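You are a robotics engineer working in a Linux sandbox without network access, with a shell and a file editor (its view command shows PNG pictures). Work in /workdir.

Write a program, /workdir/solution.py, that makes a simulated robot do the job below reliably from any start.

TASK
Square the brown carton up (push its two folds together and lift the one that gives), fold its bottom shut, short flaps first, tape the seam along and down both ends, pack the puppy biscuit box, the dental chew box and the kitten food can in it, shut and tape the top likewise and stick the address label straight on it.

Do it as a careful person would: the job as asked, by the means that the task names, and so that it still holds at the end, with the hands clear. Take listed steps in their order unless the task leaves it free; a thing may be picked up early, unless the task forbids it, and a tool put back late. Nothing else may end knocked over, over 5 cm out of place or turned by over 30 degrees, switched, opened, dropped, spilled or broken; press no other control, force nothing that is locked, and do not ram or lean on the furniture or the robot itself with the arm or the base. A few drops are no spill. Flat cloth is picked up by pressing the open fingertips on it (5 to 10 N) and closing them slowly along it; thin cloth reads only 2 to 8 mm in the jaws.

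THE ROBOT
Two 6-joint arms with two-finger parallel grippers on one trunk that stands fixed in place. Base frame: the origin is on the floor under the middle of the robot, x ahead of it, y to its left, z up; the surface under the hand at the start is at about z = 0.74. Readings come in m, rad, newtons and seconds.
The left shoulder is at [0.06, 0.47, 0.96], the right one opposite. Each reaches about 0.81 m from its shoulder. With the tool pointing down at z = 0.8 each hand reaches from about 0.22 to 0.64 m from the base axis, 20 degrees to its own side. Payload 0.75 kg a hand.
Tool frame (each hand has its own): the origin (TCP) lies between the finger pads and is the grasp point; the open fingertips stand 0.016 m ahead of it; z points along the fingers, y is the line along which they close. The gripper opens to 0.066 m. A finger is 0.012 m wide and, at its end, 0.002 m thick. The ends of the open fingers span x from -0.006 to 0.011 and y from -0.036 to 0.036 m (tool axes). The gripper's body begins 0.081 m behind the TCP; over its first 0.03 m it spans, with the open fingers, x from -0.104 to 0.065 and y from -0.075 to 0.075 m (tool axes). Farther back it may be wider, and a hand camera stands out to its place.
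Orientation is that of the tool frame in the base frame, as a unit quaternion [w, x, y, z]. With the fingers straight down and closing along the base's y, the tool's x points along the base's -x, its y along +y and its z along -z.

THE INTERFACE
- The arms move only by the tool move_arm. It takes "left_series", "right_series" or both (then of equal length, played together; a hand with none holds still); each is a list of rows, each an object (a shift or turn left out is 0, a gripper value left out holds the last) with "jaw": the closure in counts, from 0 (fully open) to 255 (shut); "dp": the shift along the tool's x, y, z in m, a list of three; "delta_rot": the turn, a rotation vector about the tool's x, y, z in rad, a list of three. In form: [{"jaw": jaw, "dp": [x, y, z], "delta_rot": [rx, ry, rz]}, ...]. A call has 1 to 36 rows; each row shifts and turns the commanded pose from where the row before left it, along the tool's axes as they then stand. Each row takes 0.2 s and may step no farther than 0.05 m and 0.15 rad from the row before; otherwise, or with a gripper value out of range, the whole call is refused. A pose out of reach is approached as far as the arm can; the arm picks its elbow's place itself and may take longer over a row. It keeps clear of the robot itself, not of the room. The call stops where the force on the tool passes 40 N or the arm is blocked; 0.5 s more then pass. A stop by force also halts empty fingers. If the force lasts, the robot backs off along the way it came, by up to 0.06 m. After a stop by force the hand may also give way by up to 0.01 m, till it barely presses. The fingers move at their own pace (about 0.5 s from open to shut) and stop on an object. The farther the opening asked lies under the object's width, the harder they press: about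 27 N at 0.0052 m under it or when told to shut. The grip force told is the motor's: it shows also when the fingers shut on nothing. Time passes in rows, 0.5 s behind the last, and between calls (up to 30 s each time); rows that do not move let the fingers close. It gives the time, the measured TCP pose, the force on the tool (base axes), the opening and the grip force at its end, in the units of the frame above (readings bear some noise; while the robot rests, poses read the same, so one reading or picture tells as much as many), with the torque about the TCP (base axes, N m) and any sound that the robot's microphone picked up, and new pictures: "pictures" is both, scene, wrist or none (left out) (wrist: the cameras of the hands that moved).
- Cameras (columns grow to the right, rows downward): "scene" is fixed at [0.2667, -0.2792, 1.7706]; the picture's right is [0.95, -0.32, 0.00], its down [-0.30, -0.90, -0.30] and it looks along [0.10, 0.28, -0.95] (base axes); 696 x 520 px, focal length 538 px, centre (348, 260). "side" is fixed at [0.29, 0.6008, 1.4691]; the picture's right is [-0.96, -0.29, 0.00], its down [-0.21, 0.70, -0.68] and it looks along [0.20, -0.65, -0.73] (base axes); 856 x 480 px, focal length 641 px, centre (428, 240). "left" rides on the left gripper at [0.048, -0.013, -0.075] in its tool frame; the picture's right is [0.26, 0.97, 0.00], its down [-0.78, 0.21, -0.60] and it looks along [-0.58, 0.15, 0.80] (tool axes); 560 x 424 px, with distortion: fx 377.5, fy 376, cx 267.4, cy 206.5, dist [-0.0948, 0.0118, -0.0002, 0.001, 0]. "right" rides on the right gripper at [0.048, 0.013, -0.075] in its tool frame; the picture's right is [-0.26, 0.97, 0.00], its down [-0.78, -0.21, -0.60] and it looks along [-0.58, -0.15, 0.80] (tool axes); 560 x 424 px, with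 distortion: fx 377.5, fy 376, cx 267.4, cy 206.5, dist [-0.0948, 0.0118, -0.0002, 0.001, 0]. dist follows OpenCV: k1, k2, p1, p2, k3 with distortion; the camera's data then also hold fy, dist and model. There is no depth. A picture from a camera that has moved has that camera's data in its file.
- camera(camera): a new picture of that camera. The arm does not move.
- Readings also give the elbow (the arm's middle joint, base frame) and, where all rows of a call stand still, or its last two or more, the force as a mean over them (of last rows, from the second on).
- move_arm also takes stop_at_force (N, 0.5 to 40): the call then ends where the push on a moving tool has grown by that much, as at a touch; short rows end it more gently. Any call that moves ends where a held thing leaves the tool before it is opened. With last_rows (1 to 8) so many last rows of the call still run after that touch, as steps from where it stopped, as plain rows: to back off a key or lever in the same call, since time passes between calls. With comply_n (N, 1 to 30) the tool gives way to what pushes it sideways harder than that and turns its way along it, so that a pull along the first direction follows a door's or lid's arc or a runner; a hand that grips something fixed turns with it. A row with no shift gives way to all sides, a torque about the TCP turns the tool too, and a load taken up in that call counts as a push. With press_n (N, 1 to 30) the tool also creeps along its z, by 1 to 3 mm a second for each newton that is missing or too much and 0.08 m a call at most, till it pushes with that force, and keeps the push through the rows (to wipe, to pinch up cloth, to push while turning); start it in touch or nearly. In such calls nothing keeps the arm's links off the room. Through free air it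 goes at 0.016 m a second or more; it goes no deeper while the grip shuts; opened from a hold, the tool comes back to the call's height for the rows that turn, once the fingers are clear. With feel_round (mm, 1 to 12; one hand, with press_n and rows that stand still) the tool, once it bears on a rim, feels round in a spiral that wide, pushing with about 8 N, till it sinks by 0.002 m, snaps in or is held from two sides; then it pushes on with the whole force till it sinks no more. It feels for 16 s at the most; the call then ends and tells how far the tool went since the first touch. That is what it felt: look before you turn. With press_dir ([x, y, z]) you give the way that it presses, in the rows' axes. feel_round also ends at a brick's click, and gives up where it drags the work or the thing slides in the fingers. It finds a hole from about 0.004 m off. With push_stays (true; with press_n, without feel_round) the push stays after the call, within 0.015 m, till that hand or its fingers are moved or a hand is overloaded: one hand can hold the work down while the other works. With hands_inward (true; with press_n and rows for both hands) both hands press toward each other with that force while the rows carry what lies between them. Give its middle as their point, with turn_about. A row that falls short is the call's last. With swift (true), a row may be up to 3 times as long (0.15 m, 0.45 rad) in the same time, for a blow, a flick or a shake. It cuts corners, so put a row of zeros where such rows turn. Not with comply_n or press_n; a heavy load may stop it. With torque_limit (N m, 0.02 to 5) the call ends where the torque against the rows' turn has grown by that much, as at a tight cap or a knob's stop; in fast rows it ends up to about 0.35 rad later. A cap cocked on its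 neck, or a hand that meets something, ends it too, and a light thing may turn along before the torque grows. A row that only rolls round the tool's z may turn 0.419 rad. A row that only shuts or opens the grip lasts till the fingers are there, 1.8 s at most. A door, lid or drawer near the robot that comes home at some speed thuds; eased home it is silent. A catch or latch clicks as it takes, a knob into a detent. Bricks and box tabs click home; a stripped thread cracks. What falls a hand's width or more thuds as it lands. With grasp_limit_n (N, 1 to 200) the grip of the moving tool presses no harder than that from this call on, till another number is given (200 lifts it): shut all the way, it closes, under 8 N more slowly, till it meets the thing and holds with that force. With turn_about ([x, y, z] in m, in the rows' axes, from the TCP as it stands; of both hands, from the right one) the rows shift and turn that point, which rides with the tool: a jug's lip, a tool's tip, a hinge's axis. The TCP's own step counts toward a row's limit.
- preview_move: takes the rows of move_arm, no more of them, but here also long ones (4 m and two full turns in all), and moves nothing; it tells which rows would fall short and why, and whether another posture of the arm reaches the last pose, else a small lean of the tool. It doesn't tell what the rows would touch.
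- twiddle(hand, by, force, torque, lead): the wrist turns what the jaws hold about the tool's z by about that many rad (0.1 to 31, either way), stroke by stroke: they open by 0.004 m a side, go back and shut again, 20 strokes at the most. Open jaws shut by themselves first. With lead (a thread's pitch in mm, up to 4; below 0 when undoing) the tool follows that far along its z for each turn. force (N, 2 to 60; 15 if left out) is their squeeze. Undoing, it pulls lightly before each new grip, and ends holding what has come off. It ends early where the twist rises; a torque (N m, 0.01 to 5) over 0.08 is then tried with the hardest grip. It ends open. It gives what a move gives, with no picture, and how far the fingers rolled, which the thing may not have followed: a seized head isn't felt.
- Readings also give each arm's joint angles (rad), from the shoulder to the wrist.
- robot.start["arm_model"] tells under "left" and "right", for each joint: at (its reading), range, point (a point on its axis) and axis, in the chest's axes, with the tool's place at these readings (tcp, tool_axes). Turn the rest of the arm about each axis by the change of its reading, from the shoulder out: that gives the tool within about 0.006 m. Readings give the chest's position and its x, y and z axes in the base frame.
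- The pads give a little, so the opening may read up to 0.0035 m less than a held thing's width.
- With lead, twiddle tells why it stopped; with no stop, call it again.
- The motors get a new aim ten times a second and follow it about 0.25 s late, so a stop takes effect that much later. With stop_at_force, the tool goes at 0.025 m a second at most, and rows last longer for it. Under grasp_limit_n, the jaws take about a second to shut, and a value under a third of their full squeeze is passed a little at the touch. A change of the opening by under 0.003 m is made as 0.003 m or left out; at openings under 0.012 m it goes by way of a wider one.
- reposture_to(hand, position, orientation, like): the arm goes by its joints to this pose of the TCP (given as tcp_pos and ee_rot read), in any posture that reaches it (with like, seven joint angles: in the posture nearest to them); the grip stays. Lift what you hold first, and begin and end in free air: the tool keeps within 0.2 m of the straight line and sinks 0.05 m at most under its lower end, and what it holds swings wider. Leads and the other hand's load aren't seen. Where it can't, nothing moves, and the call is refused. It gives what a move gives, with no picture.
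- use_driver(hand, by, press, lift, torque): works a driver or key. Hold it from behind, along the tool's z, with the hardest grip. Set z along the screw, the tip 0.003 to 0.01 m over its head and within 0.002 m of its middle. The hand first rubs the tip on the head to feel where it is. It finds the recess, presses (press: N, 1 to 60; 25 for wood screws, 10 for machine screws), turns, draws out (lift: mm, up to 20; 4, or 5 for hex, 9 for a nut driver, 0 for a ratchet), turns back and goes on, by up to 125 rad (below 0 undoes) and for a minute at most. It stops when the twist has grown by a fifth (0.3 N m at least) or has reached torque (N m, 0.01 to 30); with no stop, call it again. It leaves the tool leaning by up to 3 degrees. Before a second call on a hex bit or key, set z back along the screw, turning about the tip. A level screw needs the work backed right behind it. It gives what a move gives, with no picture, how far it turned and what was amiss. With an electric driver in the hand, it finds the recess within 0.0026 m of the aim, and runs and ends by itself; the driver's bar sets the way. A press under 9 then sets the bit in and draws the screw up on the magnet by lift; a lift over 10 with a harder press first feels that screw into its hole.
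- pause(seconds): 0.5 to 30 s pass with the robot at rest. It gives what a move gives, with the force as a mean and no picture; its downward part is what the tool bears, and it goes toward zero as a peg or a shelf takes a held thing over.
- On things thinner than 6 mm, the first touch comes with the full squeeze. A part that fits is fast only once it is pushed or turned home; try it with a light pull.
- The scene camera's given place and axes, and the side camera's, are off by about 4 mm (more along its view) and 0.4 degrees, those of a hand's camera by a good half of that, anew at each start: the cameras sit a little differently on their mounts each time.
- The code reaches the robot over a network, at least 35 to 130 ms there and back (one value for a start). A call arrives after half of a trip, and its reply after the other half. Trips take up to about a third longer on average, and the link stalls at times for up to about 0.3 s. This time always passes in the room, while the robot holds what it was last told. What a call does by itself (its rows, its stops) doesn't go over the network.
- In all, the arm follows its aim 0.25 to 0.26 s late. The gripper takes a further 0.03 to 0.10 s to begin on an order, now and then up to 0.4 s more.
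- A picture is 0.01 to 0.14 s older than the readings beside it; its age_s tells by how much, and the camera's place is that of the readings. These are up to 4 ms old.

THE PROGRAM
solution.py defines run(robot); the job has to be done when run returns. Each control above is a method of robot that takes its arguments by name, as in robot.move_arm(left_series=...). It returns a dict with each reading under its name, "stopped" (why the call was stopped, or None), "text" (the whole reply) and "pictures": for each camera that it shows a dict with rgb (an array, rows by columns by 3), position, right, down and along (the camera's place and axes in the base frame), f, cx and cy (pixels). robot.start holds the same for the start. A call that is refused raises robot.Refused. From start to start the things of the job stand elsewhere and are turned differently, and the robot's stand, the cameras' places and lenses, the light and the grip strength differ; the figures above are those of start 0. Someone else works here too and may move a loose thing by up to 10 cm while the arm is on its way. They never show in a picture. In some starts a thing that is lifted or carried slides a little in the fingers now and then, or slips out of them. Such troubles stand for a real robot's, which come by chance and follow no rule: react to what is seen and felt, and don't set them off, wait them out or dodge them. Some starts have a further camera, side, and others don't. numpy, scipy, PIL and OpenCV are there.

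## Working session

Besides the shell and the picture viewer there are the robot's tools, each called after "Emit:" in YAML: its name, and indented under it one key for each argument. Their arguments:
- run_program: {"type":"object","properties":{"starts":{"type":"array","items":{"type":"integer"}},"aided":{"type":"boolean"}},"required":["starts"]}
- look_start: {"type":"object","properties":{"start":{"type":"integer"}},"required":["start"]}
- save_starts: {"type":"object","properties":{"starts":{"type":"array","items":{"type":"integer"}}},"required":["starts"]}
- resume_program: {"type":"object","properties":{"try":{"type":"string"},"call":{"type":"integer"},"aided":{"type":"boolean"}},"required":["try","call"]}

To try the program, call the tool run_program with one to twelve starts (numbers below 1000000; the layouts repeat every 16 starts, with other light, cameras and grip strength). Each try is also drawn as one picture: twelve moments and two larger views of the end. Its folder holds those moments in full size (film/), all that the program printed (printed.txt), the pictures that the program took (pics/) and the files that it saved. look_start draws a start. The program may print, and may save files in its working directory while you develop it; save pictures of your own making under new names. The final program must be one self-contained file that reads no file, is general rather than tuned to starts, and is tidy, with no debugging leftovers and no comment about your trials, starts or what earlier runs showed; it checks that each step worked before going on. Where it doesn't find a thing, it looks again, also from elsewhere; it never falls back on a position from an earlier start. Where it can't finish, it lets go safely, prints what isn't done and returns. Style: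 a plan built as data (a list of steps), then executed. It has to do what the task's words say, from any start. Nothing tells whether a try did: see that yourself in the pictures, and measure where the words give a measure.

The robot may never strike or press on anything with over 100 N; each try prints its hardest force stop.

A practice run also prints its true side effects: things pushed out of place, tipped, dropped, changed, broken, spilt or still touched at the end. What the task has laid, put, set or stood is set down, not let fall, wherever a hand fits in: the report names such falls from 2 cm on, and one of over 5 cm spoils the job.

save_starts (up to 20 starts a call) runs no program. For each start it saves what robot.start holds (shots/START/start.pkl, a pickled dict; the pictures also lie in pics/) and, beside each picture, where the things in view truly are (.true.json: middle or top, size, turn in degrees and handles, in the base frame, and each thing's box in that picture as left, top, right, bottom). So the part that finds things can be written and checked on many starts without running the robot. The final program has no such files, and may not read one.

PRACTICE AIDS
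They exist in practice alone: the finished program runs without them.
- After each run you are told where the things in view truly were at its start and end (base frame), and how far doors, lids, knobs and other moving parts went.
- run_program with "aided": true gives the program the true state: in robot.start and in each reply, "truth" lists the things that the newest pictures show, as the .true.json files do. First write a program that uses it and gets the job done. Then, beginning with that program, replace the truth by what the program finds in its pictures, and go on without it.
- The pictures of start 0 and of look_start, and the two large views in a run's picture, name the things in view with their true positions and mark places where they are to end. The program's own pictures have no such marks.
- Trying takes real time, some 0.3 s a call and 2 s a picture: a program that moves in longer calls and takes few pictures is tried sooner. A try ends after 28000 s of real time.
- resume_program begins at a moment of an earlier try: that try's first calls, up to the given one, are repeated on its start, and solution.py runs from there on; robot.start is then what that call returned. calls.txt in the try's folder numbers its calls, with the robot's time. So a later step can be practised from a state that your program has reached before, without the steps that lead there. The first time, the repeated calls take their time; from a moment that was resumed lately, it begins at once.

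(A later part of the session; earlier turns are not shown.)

```bash
cd /workdir; cat src/c_eyes.py src/d_things.py
```

```text
# ---------------------------------------------------------------- the cameras

# Bounds of log(red / green), log(green / blue) and log(brightness), each against the picture's greys.
COLOURS = {"card": ((0.10, 0.60), (0.17, 1.20), (-1.8, 9)), "orange": ((0.28, 1.20), (0.33, 9), (-1.5, 9)),
           "red": ((0.62, 9), (-0.3, 0.45), (-2, 9)), "green": ((-9, -0.22), (-9, 9), (-2, 9)),
           "purple": ((-0.1, 9), (-9, -0.18), (-2, 9)), "white": ((-0.13, 0.13), (-0.15, 0.17), (0.2, 9)),
           "grey": ((-0.10, 0.10), (-0.12, 0.14), (-0.6, 0.3)), "dark": ((-0.2, 0.12), (-0.3, 0.15), (-9, -0.3)),
           "any": ((-9, 9), (-9, 9), (-9, 9))}


class View:
    """A picture with its camera: T is the camera's pose (right, down, along) in the base frame."""

    def __init__(self, camera, data):
        self.camera, self.rgb = camera, np.ascontiguousarray(data["rgb"], np.uint8)
        u, _, vt = np.linalg.svd(np.column_stack([data["right"], data["down"], data["along"]]))
        self.T = self.read_pose = pose(data["position"], u @ vt)
        self.f, self.c = vec(data["f"], data.get("fy", data["f"])), vec(data["cx"], data["cy"])
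        self.dist = np.asarray(data.get("dist", np.zeros(5)), float)
        self.clear = np.ones(self.rgb.shape[:2], np.uint8)
        self.joints, self.lag, self.maps = None, None, {}

    def project(self, pts):
        q = (pts - self.T[:3, 3]) @ self.T[:3, :3]
        n = q[..., :2] / np.maximum(q[..., 2:], 1e-3)
        r2 = np.minimum(n[..., :1] ** 2 + n[..., 1:] ** 2, 2.0)
        return n * (1 + self.dist[0] * r2 + self.dist[1] * r2 * r2) * self.f + self.c

    def rays(self, px):
        """Unit rays through pixels, in the camera's axes."""
        n = bent = (px - self.c) / self.f
        for _ in range(6):
            r2 = (n * n).sum(-1, keepdims=True)
            n = bent / (1 + self.dist[0] * r2 + self.dist[1] * r2 * r2)
        return unit(np.concatenate([n, np.ones_like(n[..., :1])], -1))

    def hide(self, pts, rim):
        """Mark where a convex piece of the robot blocks the picture, with a rim of some pixels."""
        pts = pts[(pts - self.T[:3, 3]) @ self.T[:3, 2] > 0.01]
        if len(pts) > 2:
            hull = cv2.convexHull(self.project(pts).astype(np.int32))
            cv2.fillConvexPoly(self.clear, hull, 0)
            cv2.polylines(self.clear, [hull], True, 0, 2 * rim)

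    def shows(self, colour, px):
        """How well a table of pixels shows a colour, or one of several joined by +, from 0 to 1."""
        if colour not in self.maps:
            r, g, b = np.log(cv2.blur(self.rgb, (3, 3)) + np.float32(8)).transpose(2, 0, 1)
            tones = np.stack([r - g, g - b, np.maximum(r, g)])
            some = tones[:, ::4, ::4][:, (self.clear[::4, ::4] > 0) & (g[::4, ::4] > math.log(70))]
            some = some[:, (np.abs(some[0]) < 0.12) & (np.abs(some[1] - 0.04) < 0.15)]
            tones -= (np.median(some, axis=1) if some.shape[1] > 200 else vec(0, 0.04, 5))[:, None, None]
            inside = [np.minimum.reduce([np.minimum(tone - low, high - tone) for tone, (low, high) in
                                         zip(tones, COLOURS[name])]) for name in colour.split("+")]
            self.maps[colour] = (255 * np.clip(0.5 + np.max(inside, axis=0) / 0.08, 0, 1)).astype(np.uint8)
        return sample(self.maps[colour], px) / np.float32(255)


def sample(image, px):
    """An image's values at a table of pixels; 0 outside it."""
    return cv2.remap(image, np.ascontiguousarray(px, np.float32), None, cv2.INTER_LINEAR)


class Eyes:
    """The cameras, and how they and the arms' joints truly stand against their readings."""

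    def __init__(self, robot):
        self.robot = robot
        start = {camera: View(camera, data) for camera, data in robot.link.start["pictures"].items()}
        self.fixed = [camera for camera in start if camera not in HANDS]
        self.mount = {hand: inv(robot.arm[hand].read_pose) @ start[hand].T for hand in HANDS}
        self.trim = {camera: np.eye(4) for camera in start}

    def shoot(self, camera):
        view = View(camera, self.robot.link.camera(camera=camera)["pictures"][camera])
        if camera in HANDS:
            arm = self.robot.arm[camera]
            view.joints, view.lag = arm.joints, arm.weight_lag(arm.joints)
        view.T = self.place(view)
        for hand, arm in self.robot.arm.items():
            if hand != camera:
                for part in arm_parts(hand, arm.true_joints, arm.width):
                    view.hide(skin([part], 0.05), 5)
            elif arm.width > OPEN - 0.003:
                for finger in np.split(fingers(arm.width), 2):
                    view.hide(apply(arm.pose, np.vstack([finger, finger + 0.004 * X])), 12)
            else:
                view.clear[round(view.project(apply(arm.pose, TIP * Z))[1]) - 12:] = 0
        return view

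    def place(self, view):
        """Where the camera truly was for a picture."""
        T = view.read_pose @ self.trim[view.camera]
        if view.camera not in HANDS:
            return T
        error = self.robot.arm[view.camera].error(view.lag)
        return forward(view.camera, view.joints + error)[0] @ inv(forward(view.camera, view.joints)[0]) @ T

    def poses(self, hand, eye, target):
        """Tool poses, one for each roll, that show the target in the part of the picture above the fingers."""
        ahead = aim(target - eye, x=vec(0.01, -1, 0.02))
        return [pose(eye, ahead @ rz(roll) @ rx(rad(-11))) @ inv(self.mount[hand])
                for roll in rad(np.arange(0, 360, 15))]

    def calibrate(self, views):
        """Adjust the cameras' mounts and the joints so that the pictures agree. Returns the points that they show."""
        track, seen_in, rays = tracks(views)
        spread = np.concatenate([np.repeat([0.002, 0.004] if camera in HANDS else [0.005, 0.007], 3)
                                 for camera in self.trim] + [np.repeat([0.04, 0.6, 0.006], 6)] * 2)

        def misses(p, weight):
            for camera, twist in zip(self.trim, p.reshape(-1, 6)):
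                self.trim[camera] = pose(twist[:3], rot(twist[3:]))
            for arm, values in zip(self.robot.arm.values(), p[-36:].reshape(2, 3, 6)):
                arm.zero, arm.flex, arm.play = values
            T = np.array([self.place(view) for view in views])[seen_in]
            way, eye = np.einsum("nij,nj->ni", T[:, :3, :3], rays), T[:, :3, 3]
            across = (np.eye(3) - way[:, :, None] * way[:, None, :]) * weight[:, None, None]
            firsts = np.flatnonzero(np.diff(track, prepend=-1))
            points = np.linalg.solve(np.add.reduceat(across, firsts) + 1e-9 * np.eye(3),
                                     np.add.reduceat(across @ eye[..., None], firsts))[..., 0]
            local = np.einsum("nji,nj->ni", T[:, :3, :3], points[track] - eye)
            return 400 * np.cross(unit(local), rays)[:, :2], points, np.linalg.norm(local, axis=1)

        p, weight = np.zeros(len(spread)), np.ones(len(track))
        for scale in (30, 20, 12, 8, 5, 3, 2, 1.5, 1, 1):
            miss, _, depth = misses(p, weight)
            trust = 1 / (1 + (miss ** 2).sum(1) / scale ** 2)
            weight = (trust / np.maximum(depth, 0.1)) ** 2
            r = np.array([np.append(misses(q, weight)[0] * trust[:, None] * 2 / scale, q / spread)
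                          for q in np.vstack([p, p + 1e-5 * np.eye(len(p))])])
            J = (r[1:] - r[0]) / 1e-5
            p = p - np.linalg.solve(J @ J.T, J @ r[0])
        miss, points, _ = misses(p, weight)
        agreed = np.linalg.norm(miss, axis=1) < 1.5
        if agreed.sum() < 400:
            raise Failure("the pictures do not agree well enough to calibrate the arms")
        for view in views:
            view.T = self.place(view)
        for arm in self.robot.arm.values():
            arm.stay()
        return points[np.bincount(track, agreed) >= 3]


def tracks(views):
    """Features that several views show: for each sighting the feature's number, the view's number and the ray."""
    sift, features = cv2.SIFT_create(1200, contrastThreshold=0.02), []
    for view in views:
        marks, looks = sift.detectAndCompute(cv2.cvtColor(view.rgb, cv2.COLOR_RGB2GRAY), view.clear)
        if len(marks) < 10:
            raise Failure("a camera shows nothing")
        features.append((view.rays(np.array([mark.pt for mark in marks])), np.sqrt(looks / looks.sum(1)[:, None])))
    parent = {}

    def root(sighting):
        while parent.setdefault(sighting, sighting) != sighting:
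            sighting = parent[sighting]
        return sighting

    for (i, (rays_i, looks_i)), (j, (rays_j, looks_j)) in itertools.combinations(enumerate(features), 2):
        like = looks_i @ looks_j.T
        own, best = np.arange(len(like)), like.argmax(1)
        first, mutual = like[own, best], like.argmax(0)[best] == own
        like[own, best] = 0
        own = own[mutual & (1 - first < 0.64 * (1 - like.max(1)))]
        if len(own) < 12:
            continue
        flat = [rays[:, :2] / rays[:, 2:] for rays in (rays_i[own], rays_j[best[own]])]
        fitting = cv2.findEssentialMat(*flat, np.eye(3), cv2.RANSAC, 0.999, 1 / 400)[1]
        if fitting is not None and fitting.sum() >= 12:
            for k in own[fitting.ravel() > 0]:
                parent[root((i, k))] = root((j, best[k]))
    groups = {}
    for sighting in list(parent):
        groups.setdefault(root(sighting), []).append(sighting)
    groups = [group for group in groups.values() if len({i for i, _ in group}) == len(group)]
    if len(groups) < 100:
        raise Failure("the pictures have too little in common to calibrate the arms")
    sightings = [(n, i, features[i][0][k]) for n, group in enumerate(groups) for i, k in group]
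    return (np.array(column) for column in zip(*sightings))


# ---------------------------------------------------------------- the things and how they are found

LONG, WIDE, HIGH, FLAP, BOARD = 0.24, 0.17, 0.101, 0.086, 0.004
SHORT_HINGE, LONG_HINGE = 0.047, 0.051
TAPE_WIDTH, TAPE_TAIL = 0.048, 0.055
ROLLER, ROLLER_RADIUS = vec(0.238, -0.031, 0.029), 0.0125
LABEL_LENGTH, LABEL_WIDTH, FEEDER_HEIGHT = 0.114, 0.076, 0.075
CHANCE = 0.2
CORNERS = np.array(list(itertools.product((-1, 1), repeat=3)) * 2)
OCTAGONS = np.array([(math.cos(a), math.sin(a), z) for a in np.arange(8) * math.pi / 4 for z in (-1, 1)])


class Thing:
    """A rigid thing that stands at the state x, y, yaw. It looks the same after each period of yaw."""

    def __init__(self, name, parts, period, sure=0.45, mass=0.1, centre=(0, 0, 0.02)):
        self.name, self.own, self.period, self.sure, self.mass, self.centre = name, parts, period, sure, mass, centre
        self.state, self.lift, self.spread = None, 0.0, vec(0.008, 0.008, 0.1 if period else 0)

    def shape(self, state):
        return placed(shifted(spot(*state[:3]), self.lift * Z), self.own)

    def variants(self, state):
        """Other states worth a try, too far off to be reached by small changes."""
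        return []

    @property
    def parts(self):
        return [] if self.state is None else self.shape(self.state)

    @property
    def frame(self):
        return spot(*self.state[:3])

    def move_to(self, T):
        self.state[:3] = T[0, 3], T[1, 3], math.atan2(T[1, 0], T[0, 0])


class Good(Thing):
    """A box or a can that is to be packed at the slot (x, y) of the carton."""

    def __init__(self, name, size, colour, slot):
        (x, y, z), self.size, self.slot = vec(*size) / 2, vec(*size), slot
        if x == y:
            super().__init__(name, [drum(0, 0, x, (0, 1.3 * z), colour), drum(0, 0, x, (1.3 * z, 2 * z))], 0, 0.6)
        else:
            super().__init__(name, [block((-x, x), (-y, y), (0, 2 * z), colour)], math.pi)


class Carton(Thing):
    """The state is x, y, yaw, the angle between its walls and the angles of the upper flaps.

    Walls and flaps are counted round from the +x end, so the even ones are the short ones.
    """

    def __init__(self):
        super().__init__("brown carton", None, 2 * math.pi)
        self.stance, self.loose = "lying", ()
        self.spread = vec(0.008, 0.008, 0.06, 0, 0, 0, 0, 0)

    @property
    def middle(self):
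        """The height of the middle of the walls while it stands."""
        return LONG_HINGE + (FLAP if self.stance == "on flaps" else BOARD / 2)

    @property
    def top(self):
        """The height of its shut top."""
        return self.middle + LONG_HINGE + BOARD / 2

    def body(self, state):
        if self.stance != "lying":
            return shifted(spot(*state[:3]), self.middle * Z)
        return spot(*state[:3]) @ pose(R=rx(math.pi / 2)) @ pose(WIDE / 2 * rz(state[3])[:, 0] + BOARD * Y)

    def shape(self, state):
        a, b = LONG / 2 * X, WIDE / 2 * rz(state[3])[:, 0]
        lower, parts = math.pi / 2 if self.stance == "on bottom" else 0, []
        for k, (centre, along) in enumerate(((a, b), (b, -a), (-a, -b), (-b, a))):
            half = np.linalg.norm(along)
            wall = pose(centre, rz(math.atan2(along[1], along[0]))) @ pose(-BOARD / 2 * Y)
            parts.append(Part(wall, vec(half, BOARD / 2, HIGH / 2), "card", False))
            for up, angle in ((1, state[4 + k]), (-1, lower)):
                hinge = wall @ pose(up * (LONG_HINGE if k % 2 else SHORT_HINGE) * Z, rx(-up * angle))
                parts.append(Part(hinge @ pose(up * FLAP / 2 * Z), vec(half - 0.003, BOARD / 2, FLAP / 2), "card", False))
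        return placed(self.body(state), parts)

    def flap(self, k, angle=None):
        """The part that is an upper flap, as it stands or at an angle in degrees."""
        return self.shape(self.state if angle is None else np.where(np.arange(8) == 4 + k, rad(angle), self.state))[3 * k + 1]

    def expect(self, flaps=None, skew=None, loose=()):
        """Tell the angles (degrees) that it should have now, and for some of them the others that they may have."""
        if flaps is not None:
            self.state[4:] = rad(flaps)
        if skew is not None:
            self.state[3] = rad(skew)
        self.loose, self.spread[3:] = loose, 0
        for k, _ in loose:
            self.spread[k] = 0.06 if k == 3 else 0.12

    def at(self, x, y, yaw):
        """The same carton at another place."""
        other = copy.deepcopy(self)
        other.state[:3] = x, y, yaw
        return other

    def variants(self, state):
        return [[np.where(np.arange(8) == k, rad(angle), state) for angle in angles] for k, angles in self.loose
                if angles]


def gun():
    return Thing("tape gun", placed(pose(0.029 * Z), [
        block((-0.055, 0.072), (-0.011, 0.011), (-0.014, 0.014), "red"),
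        drum(0.132, 0.030, 0.054, (-0.024, 0.024), "orange"), drum(0.132, 0.030, 0.037, (-0.024, 0.026), "red"),
        drum(ROLLER[0], ROLLER[1], ROLLER_RADIUS, (-0.025, 0.025), "dark")]),
        2 * math.pi, mass=0.45, centre=(0.12, 0.02, 0.029))


def label():
    x, y = LABEL_LENGTH / 2, LABEL_WIDTH / 2
    return Thing("address label", [block((-x, x), (-y, y), (FEEDER_HEIGHT, FEEDER_HEIGHT + 0.0005), "white"),
                                   block((-0.033, 0.085), (-0.06, 0.06), (0, FEEDER_HEIGHT), "dark")], 2 * math.pi, 0.3)


def outline(solid, eye):
    """Points along the parts' edges: the part's number, and the point and the edge's direction in its frame."""
    step, found = np.clip(solid.half.max() / 12, 0.004, 0.009), []
    for k, half in enumerate(solid.half):
        edges = []
        if solid.round[k]:
            angles = np.linspace(0, 2 * math.pi, math.ceil(2 * math.pi * half[0] / step), endpoint=False)
            ring = np.column_stack([np.cos(angles), np.sin(angles), 0 * angles])
            edges += [((ring + up * Z) * half, np.cross(Z, ring)) for up in (-1, 1)]
            x, y, _ = apply(inv(solid.T[k]), eye)
            flank = math.acos(min(1, half[0] / math.hypot(x, y)))
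            lines = [(2, rz(math.atan2(y, x) + side * flank)[:, 0]) for side in (-1, 1)]
        else:
            lines = [(axis, np.roll(vec(0, u, v), axis)) for axis in range(3) for u in (-1, 1) for v in (-1, 1)]
        for axis, corner in lines:
            count, way = int(2 * half[axis] / step), np.eye(3)[axis]
            marks = (2 * np.arange(count)[:, None] + 1) / max(count, 1) - 1
            edges.append(((corner + marks * way) * half, np.tile(way, (count, 1))))
        points, ways = (np.vstack(column) for column in zip(*edges))
        found.append((np.full(len(points), k), points, ways))
    return (np.concatenate(column) for column in zip(*found))


def evidence(view, solids, others, reach):
    """For each edge point of solids[0] in sight: how much the picture looks like that edge at each pixel across it,
    and by how many pixels the edge moves across in the further solids."""
    solid, eye = solids[0], view.T[:3, 3]
    part, local, way = outline(solid, eye)
    points = np.einsum("nij,nj->ni", solid.T[part, :3, :3], local) + solid.T[part, :3, 3]
    px, far = view.project(points), np.linalg.norm(points - eye, axis=1)
    along = view.project(points + 0.001 * np.einsum("nij,nj->ni", solid.T[part, :3, :3], way)) - px
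    keep = (sample(view.clear, px[None])[0] > 0) & ((points - eye) @ view.T[:3, 2] > 0.02)
    keep &= np.linalg.norm(along, axis=1) * far > 0.0003 * view.f[0]
    for blocker in [solid] + others:
        keep[keep] = blocker.entries(eye, unit(points[keep] - eye)).min(0) > far[keep] - 0.0006
    if keep.sum() < 4:
        return None
    part, local, px, along = part[keep], local[keep], px[keep], unit(along[keep])
    across = along @ np.array([[0, 1], [-1, 0]])
    moves = [((view.project(np.einsum("nij,nj->ni", s.T[part, :3, :3], local) + s.T[part, :3, 3]) - px) * across).sum(1)
             for s in solids]
    line = px[:, None] + np.arange(-reach - 3, reach + 4)[:, None] * across[:, None]
    tone = np.log(sum(sample(view.rgb, line + shift * along[:, None]).astype(np.float32) for shift in (-1.5, 0, 1.5)) + 60)
    step = np.linalg.norm(tone[:, 4:-2] - tone[:, 2:-4], axis=2) + 1e-6
    peak = maximum_filter1d(step, 5)
    value = step ** 2 / (peak ** 2 + 0.1 ** 2)
    shown = {colour: view.shows(colour, line) for colour in set(solid.colour)}
    for side, window in ((-1, slice(0, -6)), (1, slice(6, None))):
        entries = solid.entries(eye, view.rays(px + 3 * side * across) @ view.T[:3, :3].T)
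        beside = np.where(np.isfinite(entries.min(0)), solid.colour[entries.argmin(0)], "")
        for colour, shows in shown.items():
            inside, outside = beside == colour, (beside == "") & (solid.colour[part] == colour) & (colour != "any")
            value[inside] *= 0.2 + 0.8 * shows[inside, window]
            value[outside] *= 1 - 0.6 * shows[outside, window]
    clear = sample(view.clear, line) > 0
    value[~(clear[:, :-6] & clear[:, 6:])] = CHANCE
    return value, np.array(moves).T[:, 1:]


def agreement(shape, state, views, others):
    """By how much the pictures show a shape's edges better than chance, summed, and how well on average."""
    found = [evidence(view, [Solid(shape(state))], others, 2) for view in views]
    values = np.concatenate([value.max(1) for value, _ in filter(None, found)] + [np.zeros(10)])
    return (values - 1.5 * CHANCE).sum(), values.mean()


def fit(shape, start, spread, views, others, levels=((1, 2.5), (0.4, 1.3), (0.15, 0.8))):
    """The state near the start at which the shape's edges lie best on those of the pictures."""
    state, free, random = start.copy(), np.flatnonzero(spread), np.random.default_rng(0)
    for width, blur in levels:
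        solids = [Solid(shape(state + 0.02 * change)) for change in np.vstack([0 * spread, np.diag(spread)[free]])]
        reach = round(4 + 36 * width)
        found = list(filter(None, (evidence(view, solids, others, reach) for view in views)))
        if not found:
            break
        value, moves = (np.vstack(column) for column in zip(*found))
        value = gaussian_filter1d(value, blur, mode="nearest") * math.sqrt(blur) - CHANCE
        rows = np.tile(np.arange(len(value), dtype=np.float32), (120, 1))
        moves, best, gone = (moves / 0.02).astype(np.float32), np.zeros(len(free)), (state - start)[free] / spread[free]
        for size in width * np.geomspace(1.5, 0.08, 6 + 2 * len(free)):
            tries = best + size * random.normal(size=(120, len(free))) * (random.random((120, len(free))) < 0.5)
            tries[0] = best
            score = cv2.remap(value, tries.astype(np.float32) @ moves.T + reach, rows, cv2.INTER_LINEAR).sum(1)
            best = tries[np.argmax(score - 0.5 * ((tries + gone) ** 2).sum(1))]
        state[free] += best * spread[free]
    return state


def showing(views, colour, points):
    """For each row of a table of points, the share of them that the pictures show in a colour."""
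    shown, seen = np.zeros((2, len(points)))
    for view in views:
        px = view.project(points)
        clear = sample(view.clear, px) * ((points - view.T[:3, 3]) @ view.T[:3, 2] > 0.02)
        shown, seen = shown + (view.shows(colour, px) * clear).sum(1), seen + clear.sum(1)
    return shown / (seen + points.shape[1])


def coloured(parts):
    return [part for part in parts if part.colour not in ("any", "dark")]


def silhouetting(thing, views):
    """A function that tells for a state how much more the thing's silhouettes hold of its colours than of others."""
    colour = "+".join(sorted({part.colour for part in coloured(thing.shape(np.zeros(8)))}))
    tints = []
    for view in views:
        px = np.stack(np.meshgrid(*[np.arange(0, size, 4) for size in view.clear.shape[::-1]]), -1)
        tint = view.shows(colour.replace("+white", ""), px) - 0.5
        if "+white" in colour:
            tint = 2 * np.maximum(tint, 0) + 0.3 * view.shows(colour, px) - 0.3
        tints.append(tint * sample(view.clear, px))

    def held(state):
        solid, total = Solid([part for part in thing.shape(state) if part.colour != "dark"]), 0
        corners = np.where(solid.round[:, None, None], OCTAGONS, CORNERS) * solid.half[:, None]
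        corners = corners @ solid.T[:, :3, :3].transpose(0, 2, 1) + solid.T[:, None, :3, 3]
        for view, tint in zip(views, tints):
            mask, middle = np.zeros(tint.shape, np.uint8), corners.mean((0, 1)) - view.T[:3, 3]
            if middle @ view.T[:3, 2] > 0.03:
                for hull, own in zip((view.project(corners) / 4).round().astype(np.int32), solid.colour):
                    cv2.fillConvexPoly(mask, cv2.convexHull(hull), int(own != "any"))
                total += tint[mask > 0].sum() * np.linalg.norm(middle) / view.f[0]
        return total

    return held


def climb(score, state, spread, steps):
    """A better state by random steps that get smaller. Returns its score and the state."""
    random, best = np.random.default_rng(0), score(state)
    for size in np.geomspace(1, 0.2, steps):
        other = state + size * spread * random.normal(size=len(state)) * (random.random(len(state)) < 0.6)
        best, state = max((best, state), (score(other), other), key=lambda pair: pair[0])
    return best, state


def likely_states(thing, state, views, reach, turn):
    """A few states within a reach and a turn of a state, at which the pictures show the thing's colours."""
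    parts = coloured(placed(inv(spot(*state[:3])), thing.shape(state)))
    points = np.random.default_rng(0).permutation(skin(parts, 0.02))[:24]
    colour = "+".join(sorted({part.colour for part in parts})).replace("+white", "")
    places = np.array(list(itertools.product(*(np.arange(c - r, c + r, 0.012) for c, r in zip(state, reach)), [TABLE])))
    span = min(2 * turn, thing.period)
    yaws = state[2] + span * np.linspace(-0.5, 0.5, math.ceil(span / 0.4) + 1)
    scores = np.array([showing(views, colour, places[:, None] + points @ rz(yaw).T) for yaw in yaws])
    states = [state, *itertools.chain(*thing.variants(state))]
    for _ in range(12):
        k, n = np.unravel_index(scores.argmax(), scores.shape)
        states.append(np.concatenate([places[n, :2], [yaws[k]], state[3:]]))
        scores[max(k - 1, 0):k + 2, np.linalg.norm(places - places[n], axis=1) < 0.045] = -1
    score, spread = silhouetting(thing, views), thing.spread * np.where(np.arange(len(state)) == 3, 5, 2.5)
    for steps, keep in ((30, 6), (100, 4)):
        found, states = sorted((climb(score, state, spread, steps) for state in states), key=lambda pair: -pair[0]), []
        for _, state in found:
            if len(states) < keep and all((np.abs(state - other) > 1.5 * spread).any() for other in states):
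                states.append(state)
    return states


def best_views(views, parts, count=5):
    """The pictures that show the most of some parts."""
    points = skin(parts, 0.03)

    def shown(view):
        depth = (points - view.T[:3, 3]) @ view.T[:3, 2]
        return (sample(view.clear, view.project(points)[None])[0] * (depth > 0.02) / np.maximum(depth, 0.3)).sum()

    return sorted(views, key=shown, reverse=True)[:count]


def refine(thing, state, views, others):
    """The thing's best state near a state, how strongly the pictures speak for it and how well it fits."""
    views = best_views(views, thing.shape(state))
    if thing.variants(state):
        state = fit(thing.shape, state, thing.spread, views, others, ((1, 2.5), (0.3, 1.0)))
        for k in range(len(thing.variants(state))):
            state = max([state] + thing.variants(state)[k], key=lambda s: agreement(thing.shape, s, views, others))
    state = fit(thing.shape, state, thing.spread, views, others)
    return (state, *agreement(thing.shape, state, views, others))


def locate(thing, views, others, near=None, reach=(0.12, 0.12), turn=0.6):
    """Find a thing where it is believed to be, or else round there or round near. Returns whether it was found."""
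    others = [Solid(others)] if others else []
    found = [] if near is not None else [refine(thing, thing.state, views, others)]
    if not found or found[0][2] < thing.sure + 0.12:
        states = likely_states(thing, thing.state if near is None else near, views, reach, turn)
        found += [refine(thing, state, views, others) for state in states]
    state, _, quality = max(found, key=lambda result: result[1])
    if quality >= thing.sure:
        thing.state = state
    return quality >= thing.sure


def table_edge(views):
    """How far ahead the table's grey top begins, behind its wooden rim."""
    xs = np.arange(0.17, 0.34, 0.003)
    lines = np.array([[(x, y, TABLE) for y in np.linspace(-0.45, 0.3, 60)] for x in xs])
    return xs[np.argmax(showing(views, "grey", lines + 0.006 * X) * showing(views, "card", lines - 0.005 * X))]
```

```bash
cd /workdir; cat src/e_job.py src/g_steps.py
```

```text
# ---------------------------------------------------------------- looking, weighing up and moving

UNWORKABLE, LIKING = 1000, 0.03
UNSURVEYED = [block((0.175, 1.2), (-1, 1), (0.7, 0.88)), block((0.64, 1.2), (-1, 1), (0.7, 1.2))]
SURVEY = [  # for the left and the right camera: where it is, where it looks and its roll
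    (((0.33, 0.20, 1.12), (0.42, 0.15, 0.76), 0), ((0.35, -0.45, 1.12), (0.47, -0.48, 0.76), 0)),
    (((0.45, 0.30, 1.10), (0.40, 0.05, 0.76), 90), ((0.48, -0.40, 1.10), (0.42, -0.15, 0.76), -90)),
    (((0.28, 0.35, 1.05), (0.58, 0.10, 0.80), 0), ((0.28, -0.13, 1.08), (0.55, 0.05, 0.78), 0)),
    (((0.25, 0.05, 1.10), (0.48, -0.15, 0.76), -45), ((0.30, -0.38, 1.10), (0.70, -0.15, 0.85), 60)),
    (((0.30, 0.08, 1.15), (0.70, 0.00, 0.85), 45), ((0.25, -0.28, 1.15), (0.45, -0.22, 0.76), -45)),
    (((0.48, 0.14, 1.12), (0.35, 0.08, 0.76), -90), ((0.42, -0.22, 1.12), (0.47, -0.48, 0.76), 90)),
    (((0.42, 0.22, 1.20), (0.48, -0.15, 0.76), 0), ((0.48, -0.22, 1.12), (0.35, -0.22, 0.76), 150)),
    (((0.22, 0.25, 1.15), (0.45, -0.05, 0.78), 0), ((0.24, -0.48, 1.15), (0.48, -0.12, 0.78), 0))]


def options(**values):
    """Lists the values, best first, that may be chosen for the arguments of a function that writes a script.

    A script is a list of legs (see lay_out), which may also have these entries:
    travel: get there by any free way; load: what the hands carry from now on; sweep: points of a thing that is moved;
    feel: hands that correct their offset after the leg; bear: the same, along the push alone;
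    may_stop: go on after a stop; check: called after the leg;
    otherwise: the legs that back out where the check fails; shun: parts of a handled thing that are not to be touched.
    """
    def mark(write):
        write.options = values
        return write
    return mark


def motion(leg):
    return {key: leg[key] for key in ("left", "right", "push", "jaws", "speed", "turn", "dwell") if key in leg}


def burden(margins):
    """What margins cost: nothing from 1 up, and under 0 they cannot be worked with."""
    return sum(UNWORKABLE * (1 - 0.3 * m) if m < 0 else (1 - m) ** 4 for m in margins if m < 1)


class Job:
    """The robot with all that it knows of the table."""

    def __init__(self, link):
        self.robot = Robot(link)
        self.eyes = Eyes(self.robot)
        self.carton, self.gun, self.label = Carton(), gun(), label()
        self.goods = [Good("puppy biscuit box", (0.105, 0.052, 0.038), "orange+white", (0.0, -0.038)),
                      Good("dental chew box", (0.08, 0.045, 0.032), "green+white", (0.036, 0.038)),
                      Good("kitten food can", (0.056, 0.056, 0.038), "purple+white", (-0.043, 0.038))]
        self.things = [self.carton, self.gun, self.label] + self.goods
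        self.edge, self.furniture, self.ground, self.views = None, STAND, UNSURVEYED, []
        self.bites = itertools.cycle((0.0085, 0.007, 0.01))

    def parts(self, *but):
        """The parts of the things on the table."""
        but += tuple(arm.load.thing for arm in self.robot.arm.values())
        return [part for thing in self.things if thing not in but for part in thing.parts]

    def travel(self, goals, jaws=None):
        self.robot.travel(self.furniture + self.ground + self.parts(), goals, jaws)

    def viewpoint(self, hand, eyes, target, roll=None):
        """A tool pose that shows a target from the first of some places that it can, at a roll or with little ado."""
        arm, solid = self.robot.arm[hand], Solid(self.furniture + self.ground + self.parts())
        for eye in eyes:
            poses = self.eyes.poses(hand, np.asarray(eye), np.asarray(target))
            found = [(np.abs(q - arm.q).max() if roll is None else abs(wrap(15 * k - roll, 360)), k, q)
                     for k, (q, slack) in enumerate(solve(hand, T) for T in poses) if slack > 0.15]
            for _, k, q in sorted(found):
                if solid.distances(np.vstack(arm_skin(hand, q, OPEN))).min() > 0.02:
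                    return poses[k]
        raise Failure(f"the {hand} hand finds no place to look from")

    def watch(self, target, hands=HANDS, far=0.36, swing=0, steep=52):
        """Turn the hands' cameras on a point, each from its own side or swung round from there."""
        goals = {}
        for hand in hands:
            x, y, _ = SHOULDER[hand] - target
            goals[hand] = self.viewpoint(hand, [
                target + far * more * rz(math.atan2(y, x) - SIDE[hand] * rad(round_)) @ slant(X, Z, steep + up)
                for more in (1, 1.3, 1.7) for round_ in (swing, swing / 2, 20, 0) for up in (0, 12, -12)], target)
        self.travel(goals, dict.fromkeys(hands, OPEN))

    def find(self, thing, cameras, **search):
        """Take pictures and find a thing in them. Returns whether it was found."""
        self.views = [self.eyes.shoot(camera) for camera in cameras]
        return locate(thing, self.views, self.parts(thing), **search)

    def look(self, thing, hands=HANDS, **how):
        """Find a thing anew; where it does not show, look again from elsewhere."""
        target = skin(thing.parts, 0.05).mean(0)
        for elsewhere in ({}, dict(swing=45, far=0.45), dict(swing=-30, steep=70, far=0.45)):
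            self.watch(target, hands, **{**how, **elsewhere})
            if self.find(thing, [*hands, *self.eyes.fixed], reach=(0.2, 0.2) if elsewhere else (0.12, 0.12)):
                return
        raise Failure(f"the {thing.name} is not to be seen")

    def searches(self):
        """For each thing in turn: the state round which it is looked for, how far off and how far turned."""
        yield self.carton, (0.43, -0.1, rad(90), rad(178), 0, 0, 0, 0), (0.17, 0.22), 0.6
        yield self.gun, (0.38, -0.45, 0), (0.17, 0.22), 0.8
        yield self.label, (0.55, 0.12, 0), (0.14, 0.22), 0.6
        for good in self.goods:
            yield good, (0.42, self.label.state[1] - 0.01, 0), (0.2, 0.2), 4

    def survey(self):
        """Take pictures from all round, calibrate the arms by them and find the table and the things."""
        for hand in HANDS:
            self.robot.anchor(hand)
        views = []
        for pair in SURVEY:
            self.travel({hand: self.viewpoint(hand, [eye], target, roll)
                         for hand, (eye, target, roll) in zip(HANDS, pair)})
            views += [self.eyes.shoot(hand) for hand in HANDS]
        views += [self.eyes.shoot(camera) for camera in self.eyes.fixed]
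        self.eyes.calibrate(views)
        self.edge = table_edge(views)
        for thing, near, reach, turn in self.searches():
            if not locate(thing, views, self.parts(thing), vec(*near), reach, turn):
                thing.state = vec(*near)
                self.look(thing)
        self.furnish()

    def furnish(self):
        """Keep off the cards at the back of the table and what stands about to the left."""
        self.furniture = STAND + [block((self.edge + 0.44, 1.2), (-1, 1), (0.7, 1.05))]
        self.ground = [block((self.edge, 1.2), (-1, 1), (0.6, TABLE)),
                       block((self.edge, 1.2), (self.label.state[1] + 0.09, 1), (0.6, TABLE + 0.085))]

    def strain(self, script, touched, room, enough):
        """How near a script takes the arms to their limits, to things and to each other. Stops counting at enough."""
        solid, arms = Solid(self.furniture + self.parts(*touched)), self.robot.arm
        stations = {hand: [(arm.goal, arm.push, arm.opening)] for hand, arm in arms.items()}
        joints, loads, cost = {h: a.q for h, a in arms.items()}, {h: a.load for h, a in arms.items()}, 0
        for leg in script:
            loads.update(leg.get("load", {}))
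            if "sweep" in leg:
                resting = np.append(leg["sweep"][leg["sweep"][:, 2] < TABLE + 0.01, 0], 1)
                cost += 3 * burden([(solid.distances(leg["sweep"]).min() + 0.003) / room,
                                    (np.percentile(resting, 15) - self.edge + 0.01) / 0.03])
            hands = [hand for hand in HANDS if hand in leg]
            stations = {hand: way[-1:] for hand, way in stations.items()}
            coarse = 99 if "travel" in leg else 1
            lay_out(stations, **{**motion(leg), "push": None, "dwell": 0, "speed": 0.05 * coarse, "turn": 0.3 * coarse})
            for k in range(1, len(stations["left"]) if hands else 0):
                margins = []
                for hand in hands:
                    T, _, opening = stations[hand][k]
                    last, (joints[hand], slack) = joints[hand], solve(hand, T)
                    tips, body = arm_skin(hand, joints[hand], opening)
                    margins += [slack / 0.25, (1.6 * coarse - np.abs(joints[hand] - last).max()) / 0.8,
                                (solid.distances(np.vstack([tips, apply(T, loads[hand].skin)])).min() + 0.008) / room,
                                (min(solid.distances(body).min(), body[:, 2].min() - TABLE) + 0.003) / room]
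                    if "shun" in leg:
                        margins.append((Solid(leg["shun"]).distances(np.vstack([tips, body])).min() + 0.003) / room)
                right = arm_parts("right", joints["right"], stations["right"][k][2])
                right += placed(stations["right"][k][0], loads["right"].parts)
                left = np.vstack(arm_skin("left", joints["left"], stations["left"][k][2]))
                cost += burden(margins + [(Solid(right).distances(left).min() + 0.005) / 0.025])
                if cost >= enough:
                    return cost
        return cost

    def weigh(self, write, choices, touched, room=0.025):
        """Choose among values for a script's arguments: one at a time and, if that is not enough, several at random.

        Returns the cost and the values.
        """
        counts, costs, random = [len(some) for some in choices.values()], {}, np.random.default_rng(0)

        def values(picks):
            return {name: choices[name][k] for name, k in zip(choices, picks)}

        def better(best, picks):
            liking, bar = LIKING * sum(picks), costs.get(best, math.inf)
            if picks not in costs and liking < bar:
                costs[picks] = liking + self.strain(write(**values(picks)), touched, room, bar - liking)
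            return picks if costs.get(picks, math.inf) < bar - 1e-9 else best

        best, start, leaps = better(None, (0,) * len(counts)), None, 0
        while start != best:
            start = best
            for n, count in enumerate(counts):
                for k in range(count):
                    best = better(best, best[:n] + (k,) + best[n + 1:])
            while start == best and leaps < min(60 * costs[best] - 30, 300):
                leaps += 1
                changed = random.random(len(counts)) < 3 / (len(counts) + 2)
                best = better(best, tuple(np.where(changed, random.integers(counts), best).tolist()))
        return costs[best], values(best)

    def choose(self, write, *things, touched=None, room=0.025, choices=None, **given):
        """The easiest way to do something with things: a function that writes its script for where they then are."""
        fixed = functools.partial(write, *things, **given)
        cost, values = self.weigh(fixed, {**write.options, **(choices or {})}, touched or things, room)
        if cost >= UNWORKABLE:
            raise Failure(f"the arms have no room for {write.__name__.replace('_', ' ')}")
        return functools.partial(fixed, **values)

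    def approach(self, thing, hands, plan):
        """Hover over a thing, with the first leg of a planned script, until a close look shows it where it is expected.

        Returns the function that writes the script.
        """
        for _ in range(4):
            write, expected = plan(), thing.frame
            self.perform(write()[:1])
            if not self.find(thing, hands):
                self.look(thing, hands)
            elif gap(expected, thing.frame)[0] < 0.02 and gap(expected, thing.frame)[1] < 0.15:
                return write
        raise Failure(f"the {thing.name} is never where it was seen")

    def perform(self, script):
        robot, pending = self.robot, []

        def flush():
            if pending:
                robot.move(*pending)
                pending.clear()

        for leg in script:
            if leg.keys() & {"load", "travel", "may_stop"}:
                flush()
            for hand, load in leg.get("load", {}).items():
                robot.arm[hand].load = load
            if "travel" in leg:
                self.travel({hand: leg[hand] for hand in HANDS if hand in leg}, leg.get("jaws"))
            elif motion(leg) and not ("may_stop" in leg and robot.move(motion(leg), may_stop=True)):
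                pending.append(motion(leg))
            if leg.keys() & {"feel", "bear", "check"}:
                flush()
            for hand in leg.get("bear", ()):
                robot.arm[hand].feel(steering=0)
            for hand in leg.get("feel", ()):
                robot.arm[hand].feel()
            try:
                leg.get("check", bool)(robot)
            except Failure:
                self.perform(leg.get("otherwise", []))
                raise
        flush()

    def back_off(self):
        """Stop pushing and draw the hands up."""
        for arm in self.robot.arm.values():
            arm.stay()
        self.robot.move(dict(dwell=1), dict(left=0.06 * Z, right=0.06 * Z, speed=0.012), may_stop=True)

    def do(self, write, *things, **how):
        self.perform(self.choose(write, *things, **how)())


# ---------------------------------------------------------------- the steps

SHORT, LONG_ONES = (4, 6), (5, 7)
UPRIGHT = tuple((k, ()) for k in range(3, 8))
GENTLE_GRIP = 12
END_VIEWS = ((0.29, 0.13, 0.17), (0.25, 0.17, 0.2), (0.22, 0.2, 0.17), (0.22, 0.1, 0.26), (0.15, 0.25, 0.25))
ACROSS = dict(x=(0.40, 0.42, 0.38, 0.44, 0.36), y=(-0.15, -0.13, -0.17, -0.11, -0.19, -0.09), yaw=(-90, -80, -100, -70))
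ASLANT = dict(x=(0.40, 0.42, 0.38, 0.44, 0.36), y=(-0.14, -0.12, -0.16, -0.1, -0.18, -0.2), yaw=(-25, -32, -18, -40))


def bring(job, places, *writers):
    """Slide the standing carton to one of some places, unless the scripts can be done with ease where it is."""
    carton = job.carton
    choices = {name: values for writer in writers for name, values in getattr(writer, "func", writer).options.items()}

    def write(x, y, yaw, **values):
        there = carton.at(x, y, rad(yaw))
        script = [dict(sweep=skin(there.parts, 0.05))]
        for writer in writers:
            script += writer(there, **{name: values[name] for name in getattr(writer, "func", writer).options})
        return script

    best = None
    for _ in range(3):
        x, y, yaw = *carton.state[:2], deg(carton.state[2])
        here = math.inf
        if min(places["yaw"]) - 10 < yaw < max(places["yaw"]) + 10:
            here = job.weigh(functools.partial(write, x, y, yaw), choices, (carton,))[0]
        if here < 1.5:
            return
        best, values = job.weigh(write, {**places, **choices}, (carton,)) if best is None else (best, values)
        if here < 1.3 * best + 1.5:
            return
        goal = spot(values["x"], values["y"], rad(values["yaw"]))
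        job.do(shifting, carton, goal=goal)
        carton.move_to(goal)
        job.look(carton)


def square_up(job):
    carton, bite = job.carton, next(job.bites)
    write = job.approach(carton, HANDS, lambda: job.choose(squaring, carton, bite=bite))
    flat, barred = carton.state[3] > rad(174), carton.state[3] > rad(100)
    carton.expect(loose=[(3, (75, 90, 105, 120, 135, 150, 165, 178))])
    job.perform(write()[1:])
    carton.state[:2] -= barred * write.keywords["slide"] * carton.frame[:2, 0]
    carton.state[3] = rad(125 if flat else 90)
    job.look(carton)


def is_square(job):
    return abs(deg(job.carton.state[3]) - 90) < 7


def stand_up(job):
    carton = job.carton
    write = job.choose(standing_up, carton)
    job.perform(write())
    carton.stance = "on flaps"
    carton.move_to(spot(write.keywords["x"], write.keywords["y"], rad(write.keywords["yaw"] - 90)))
    carton.expect(skew=180 - deg(carton.state[3]), loose=UPRIGHT)
    job.look(carton)


def stands(stance):
    return lambda job: job.carton.stance == stance


def fold_short_flaps(job):
    carton = job.carton
    bring(job, ACROSS, folding_short_flaps)
    job.do(folding_short_flaps, carton)
    carton.expect(flaps=(78, 0, 78, 0), skew=90, loose=[(3, ()), (5, ()), (7, ()), *[(k, (0, 30, 55)) for k in SHORT]])
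    job.look(carton)


def short_flaps_lie(job):
    return all(job.carton.state[k] > rad(62) for k in SHORT)


def measure_grip(job):
    """How the gun, which slips round as it is lifted, sits in the right hand."""
    tool, held = job.robot.right.pose, Thing("tape gun", job.gun.own, 0)
    held.shape = lambda state: placed(tool @ inv(gun_grip(*state)), job.gun.own)
    held.spread = vec(4, 0.003, 0.003)
    job.views = [job.eyes.shoot(camera) for camera in (*HANDS, *job.eyes.fixed)]
    found = [refine(held, vec(lean, 0.05, 0.016), job.views, [Solid(job.parts())]) for lean in (42, 50, 58)]
    return gun_grip(*max(found, key=lambda result: result[1])[0])


def fold_long_flaps(job):
    carton = job.carton
    bring(job, ASLANT, folding_long_flaps, holding_shut, functools.partial(taping, gun=job.gun, grip=gun_grip(*GUN_HANGS)))
    job.do(folding_long_flaps, carton)
    carton.expect(flaps=(87, 50, 87, 50), skew=90, loose=[(k, (10, 30)) for k in LONG_ONES])
    job.look(carton)


def long_flaps_lean(job):
    return all(job.carton.state[k] > rad(42) for k in LONG_ONES)


def tape(job):
    carton, gun, robot = job.carton, job.gun, job.robot
    job.do(holding_shut, carton)
    carton.expect(flaps=(90, 90, 90, 90), skew=90)
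    job.look(carton, RIGHT)
    job.perform(job.approach(gun, RIGHT, lambda: job.choose(taking_the_gun, gun))()[1:])
    job.perform(job.choose(taping, carton, gun, grip=gun_grip(*GUN_HANGS))()[:1])
    grip, robot.heard = measure_grip(job), ""
    job.do(taping, carton, gun, grip=grip)
    job.do(laying_the_gun_down, gun)
    job.find(gun, RIGHT)
    K = carton.frame
    job.travel({hand: job.viewpoint(hand, [apply(K, [-side * x, side * y, carton.top + z]) for x, y, z in END_VIEWS],
                                    apply(K, [-side * LONG / 2, 0, carton.top - 0.02])) for hand, side in SIDE.items()},
               dict.fromkeys(HANDS, OPEN))
    if not job.find(carton, [*HANDS, *job.eyes.fixed]):
        job.look(carton)


def is_taped(job):
    """Whether the pictures show the tape, which is yellower than the card, all along the seam and on both ends."""
    carton, end = job.carton, LONG / 2 + BOARD
    places = [(x, carton.top, Z) for x in np.linspace(-0.1, 0.1, 5)]
    places += [(side * end, carton.top - 0.03, side * X) for side in (-1, 1)]
    for x, z, face in places:
        line, found = apply(carton.frame, [(x, y, z) for y in (-0.06, 0.06, -0.005, 0.005)]), []
        for view in job.views:
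            px = view.project(line)[None]
            if sample(view.clear, px).all() and unit(view.T[:3, 3] - line[2]) @ carton.frame[:3, :3] @ face > 0.25:
                _, green, blue = np.log(sample(cv2.blur(view.rgb, (5, 5)), px)[0] + 8.0).T
                found.append(min((green - blue)[2:]) - min((green - blue)[:2]))
        print("TAPE", x, np.round(found, 2))
        if found and max(found) < 0.15:
            return False
    return True


def turn_over(job):
    carton = job.carton
    write = job.choose(turning_over, carton)
    job.perform(write())
    carton.stance = "on bottom"
    carton.move_to(spot(write.keywords["x"], write.keywords["y"], rad(write.keywords["yaw"])))
    carton.expect(flaps=(0, 0, 0, 0), loose=UPRIGHT[1:])
    job.look(carton)


def pack(job, k):
    good, carton = job.goods[k], job.carton
    turns = dict(choices=dict(turn=TURNS[:2] if good.period else TURNS))
    job.robot.grip_limit = GENTLE_GRIP
    job.look(good, LEFT, far=0.3)
    if solve("right", good.frame @ good_grip(good, 0, 0) @ pose(-0.06 * Z))[0][2] < 0.7:
        write = job.approach(good, LEFT, lambda: job.choose(passing_over, good, **turns))
        job.perform(write()[1:])
        good.move_to(spot(write.keywords["x"], write.keywords["y"], rad(write.keywords["yaw"])))
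        job.watch(good.frame[:3, 3] + 0.15 * Y, LEFT)
    job.perform(job.approach(good, RIGHT, lambda: job.choose(packing, good, carton, touched=(good,), room=0.012,
                                                             **turns))()[1:])
    job.robot.grip_limit = FULL_GRIP
    good.lift = 2 * BOARD
    good.move_to(carton.frame @ pose([*good.slot, 0]))
    job.look(good, RIGHT, far=0.33, steep=80)
    job.look(carton)


def is_packed(job, k):
    x, y, _ = apply(inv(job.carton.frame), job.goods[k].frame[:3, 3])
    return abs(x) < LONG / 2 and abs(y) < WIDE / 2


def count_goods(job):
    """From here on what is in the carton moves with it."""
    job.things = [thing for thing in job.things if thing not in job.goods]


def stick_label(job):
    carton, label = job.carton, job.label
    job.look(label, LEFT, far=0.25, steep=65)
    job.perform(job.approach(label, LEFT, lambda: job.choose(labelling, label, carton))()[1:])
    job.do(smoothing, carton)
    job.look(carton)


Step = namedtuple("Step", "what act done tries")
SHUTTING = [Step("fold the short flaps of the {}", fold_short_flaps, short_flaps_lie, 3),
            Step("fold the long flaps of the {}", fold_long_flaps, long_flaps_lean, 3),
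            Step("tape the {}", tape, is_taped, 2)]
PLAN = [Step("find the things", Job.survey, lambda job: all(thing.parts for thing in job.things), 1),
        Step("square the carton up", square_up, is_square, 8),
        Step("stand the carton up", stand_up, stands("on flaps"), 2),
        *[step._replace(what=step.what.format("bottom")) for step in SHUTTING],
        Step("turn the carton over", turn_over, stands("on bottom"), 2),
        *[Step(f"pack the {name}", functools.partial(pack, k=k), functools.partial(is_packed, k=k), 3)
          for k, name in enumerate(("puppy biscuit box", "dental chew box", "kitten food can"))],
        Step("check the contents", count_goods, lambda job: True, 1),
        *[step._replace(what=step.what.format("top")) for step in SHUTTING],
        Step("stick the address label on", stick_label, lambda job: True, 2)]


def carry_out(job, step):
    """Do a step until it shows as done. Returns whether it does."""
    for _ in range(step.tries):
        try:
            step.act(job)
            if step.done(job):
                return True
        except Failure as failure:
            print(f"Trouble, trying to {step.what}: {failure}.")
            try:
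                job.back_off()
                job.look(job.carton)
            except Failure as failure:
                print(f"Could not recover: {failure}.")
                return False
    return False


def run(robot):
    job = Job(robot)
    for k, step in enumerate(PLAN):
        if not carry_out(job, step):
            print("Not done: " + "; ".join(rest.what for rest in PLAN[k:]) + ".")
            return
    print("The carton is packed, taped and labelled.")
```

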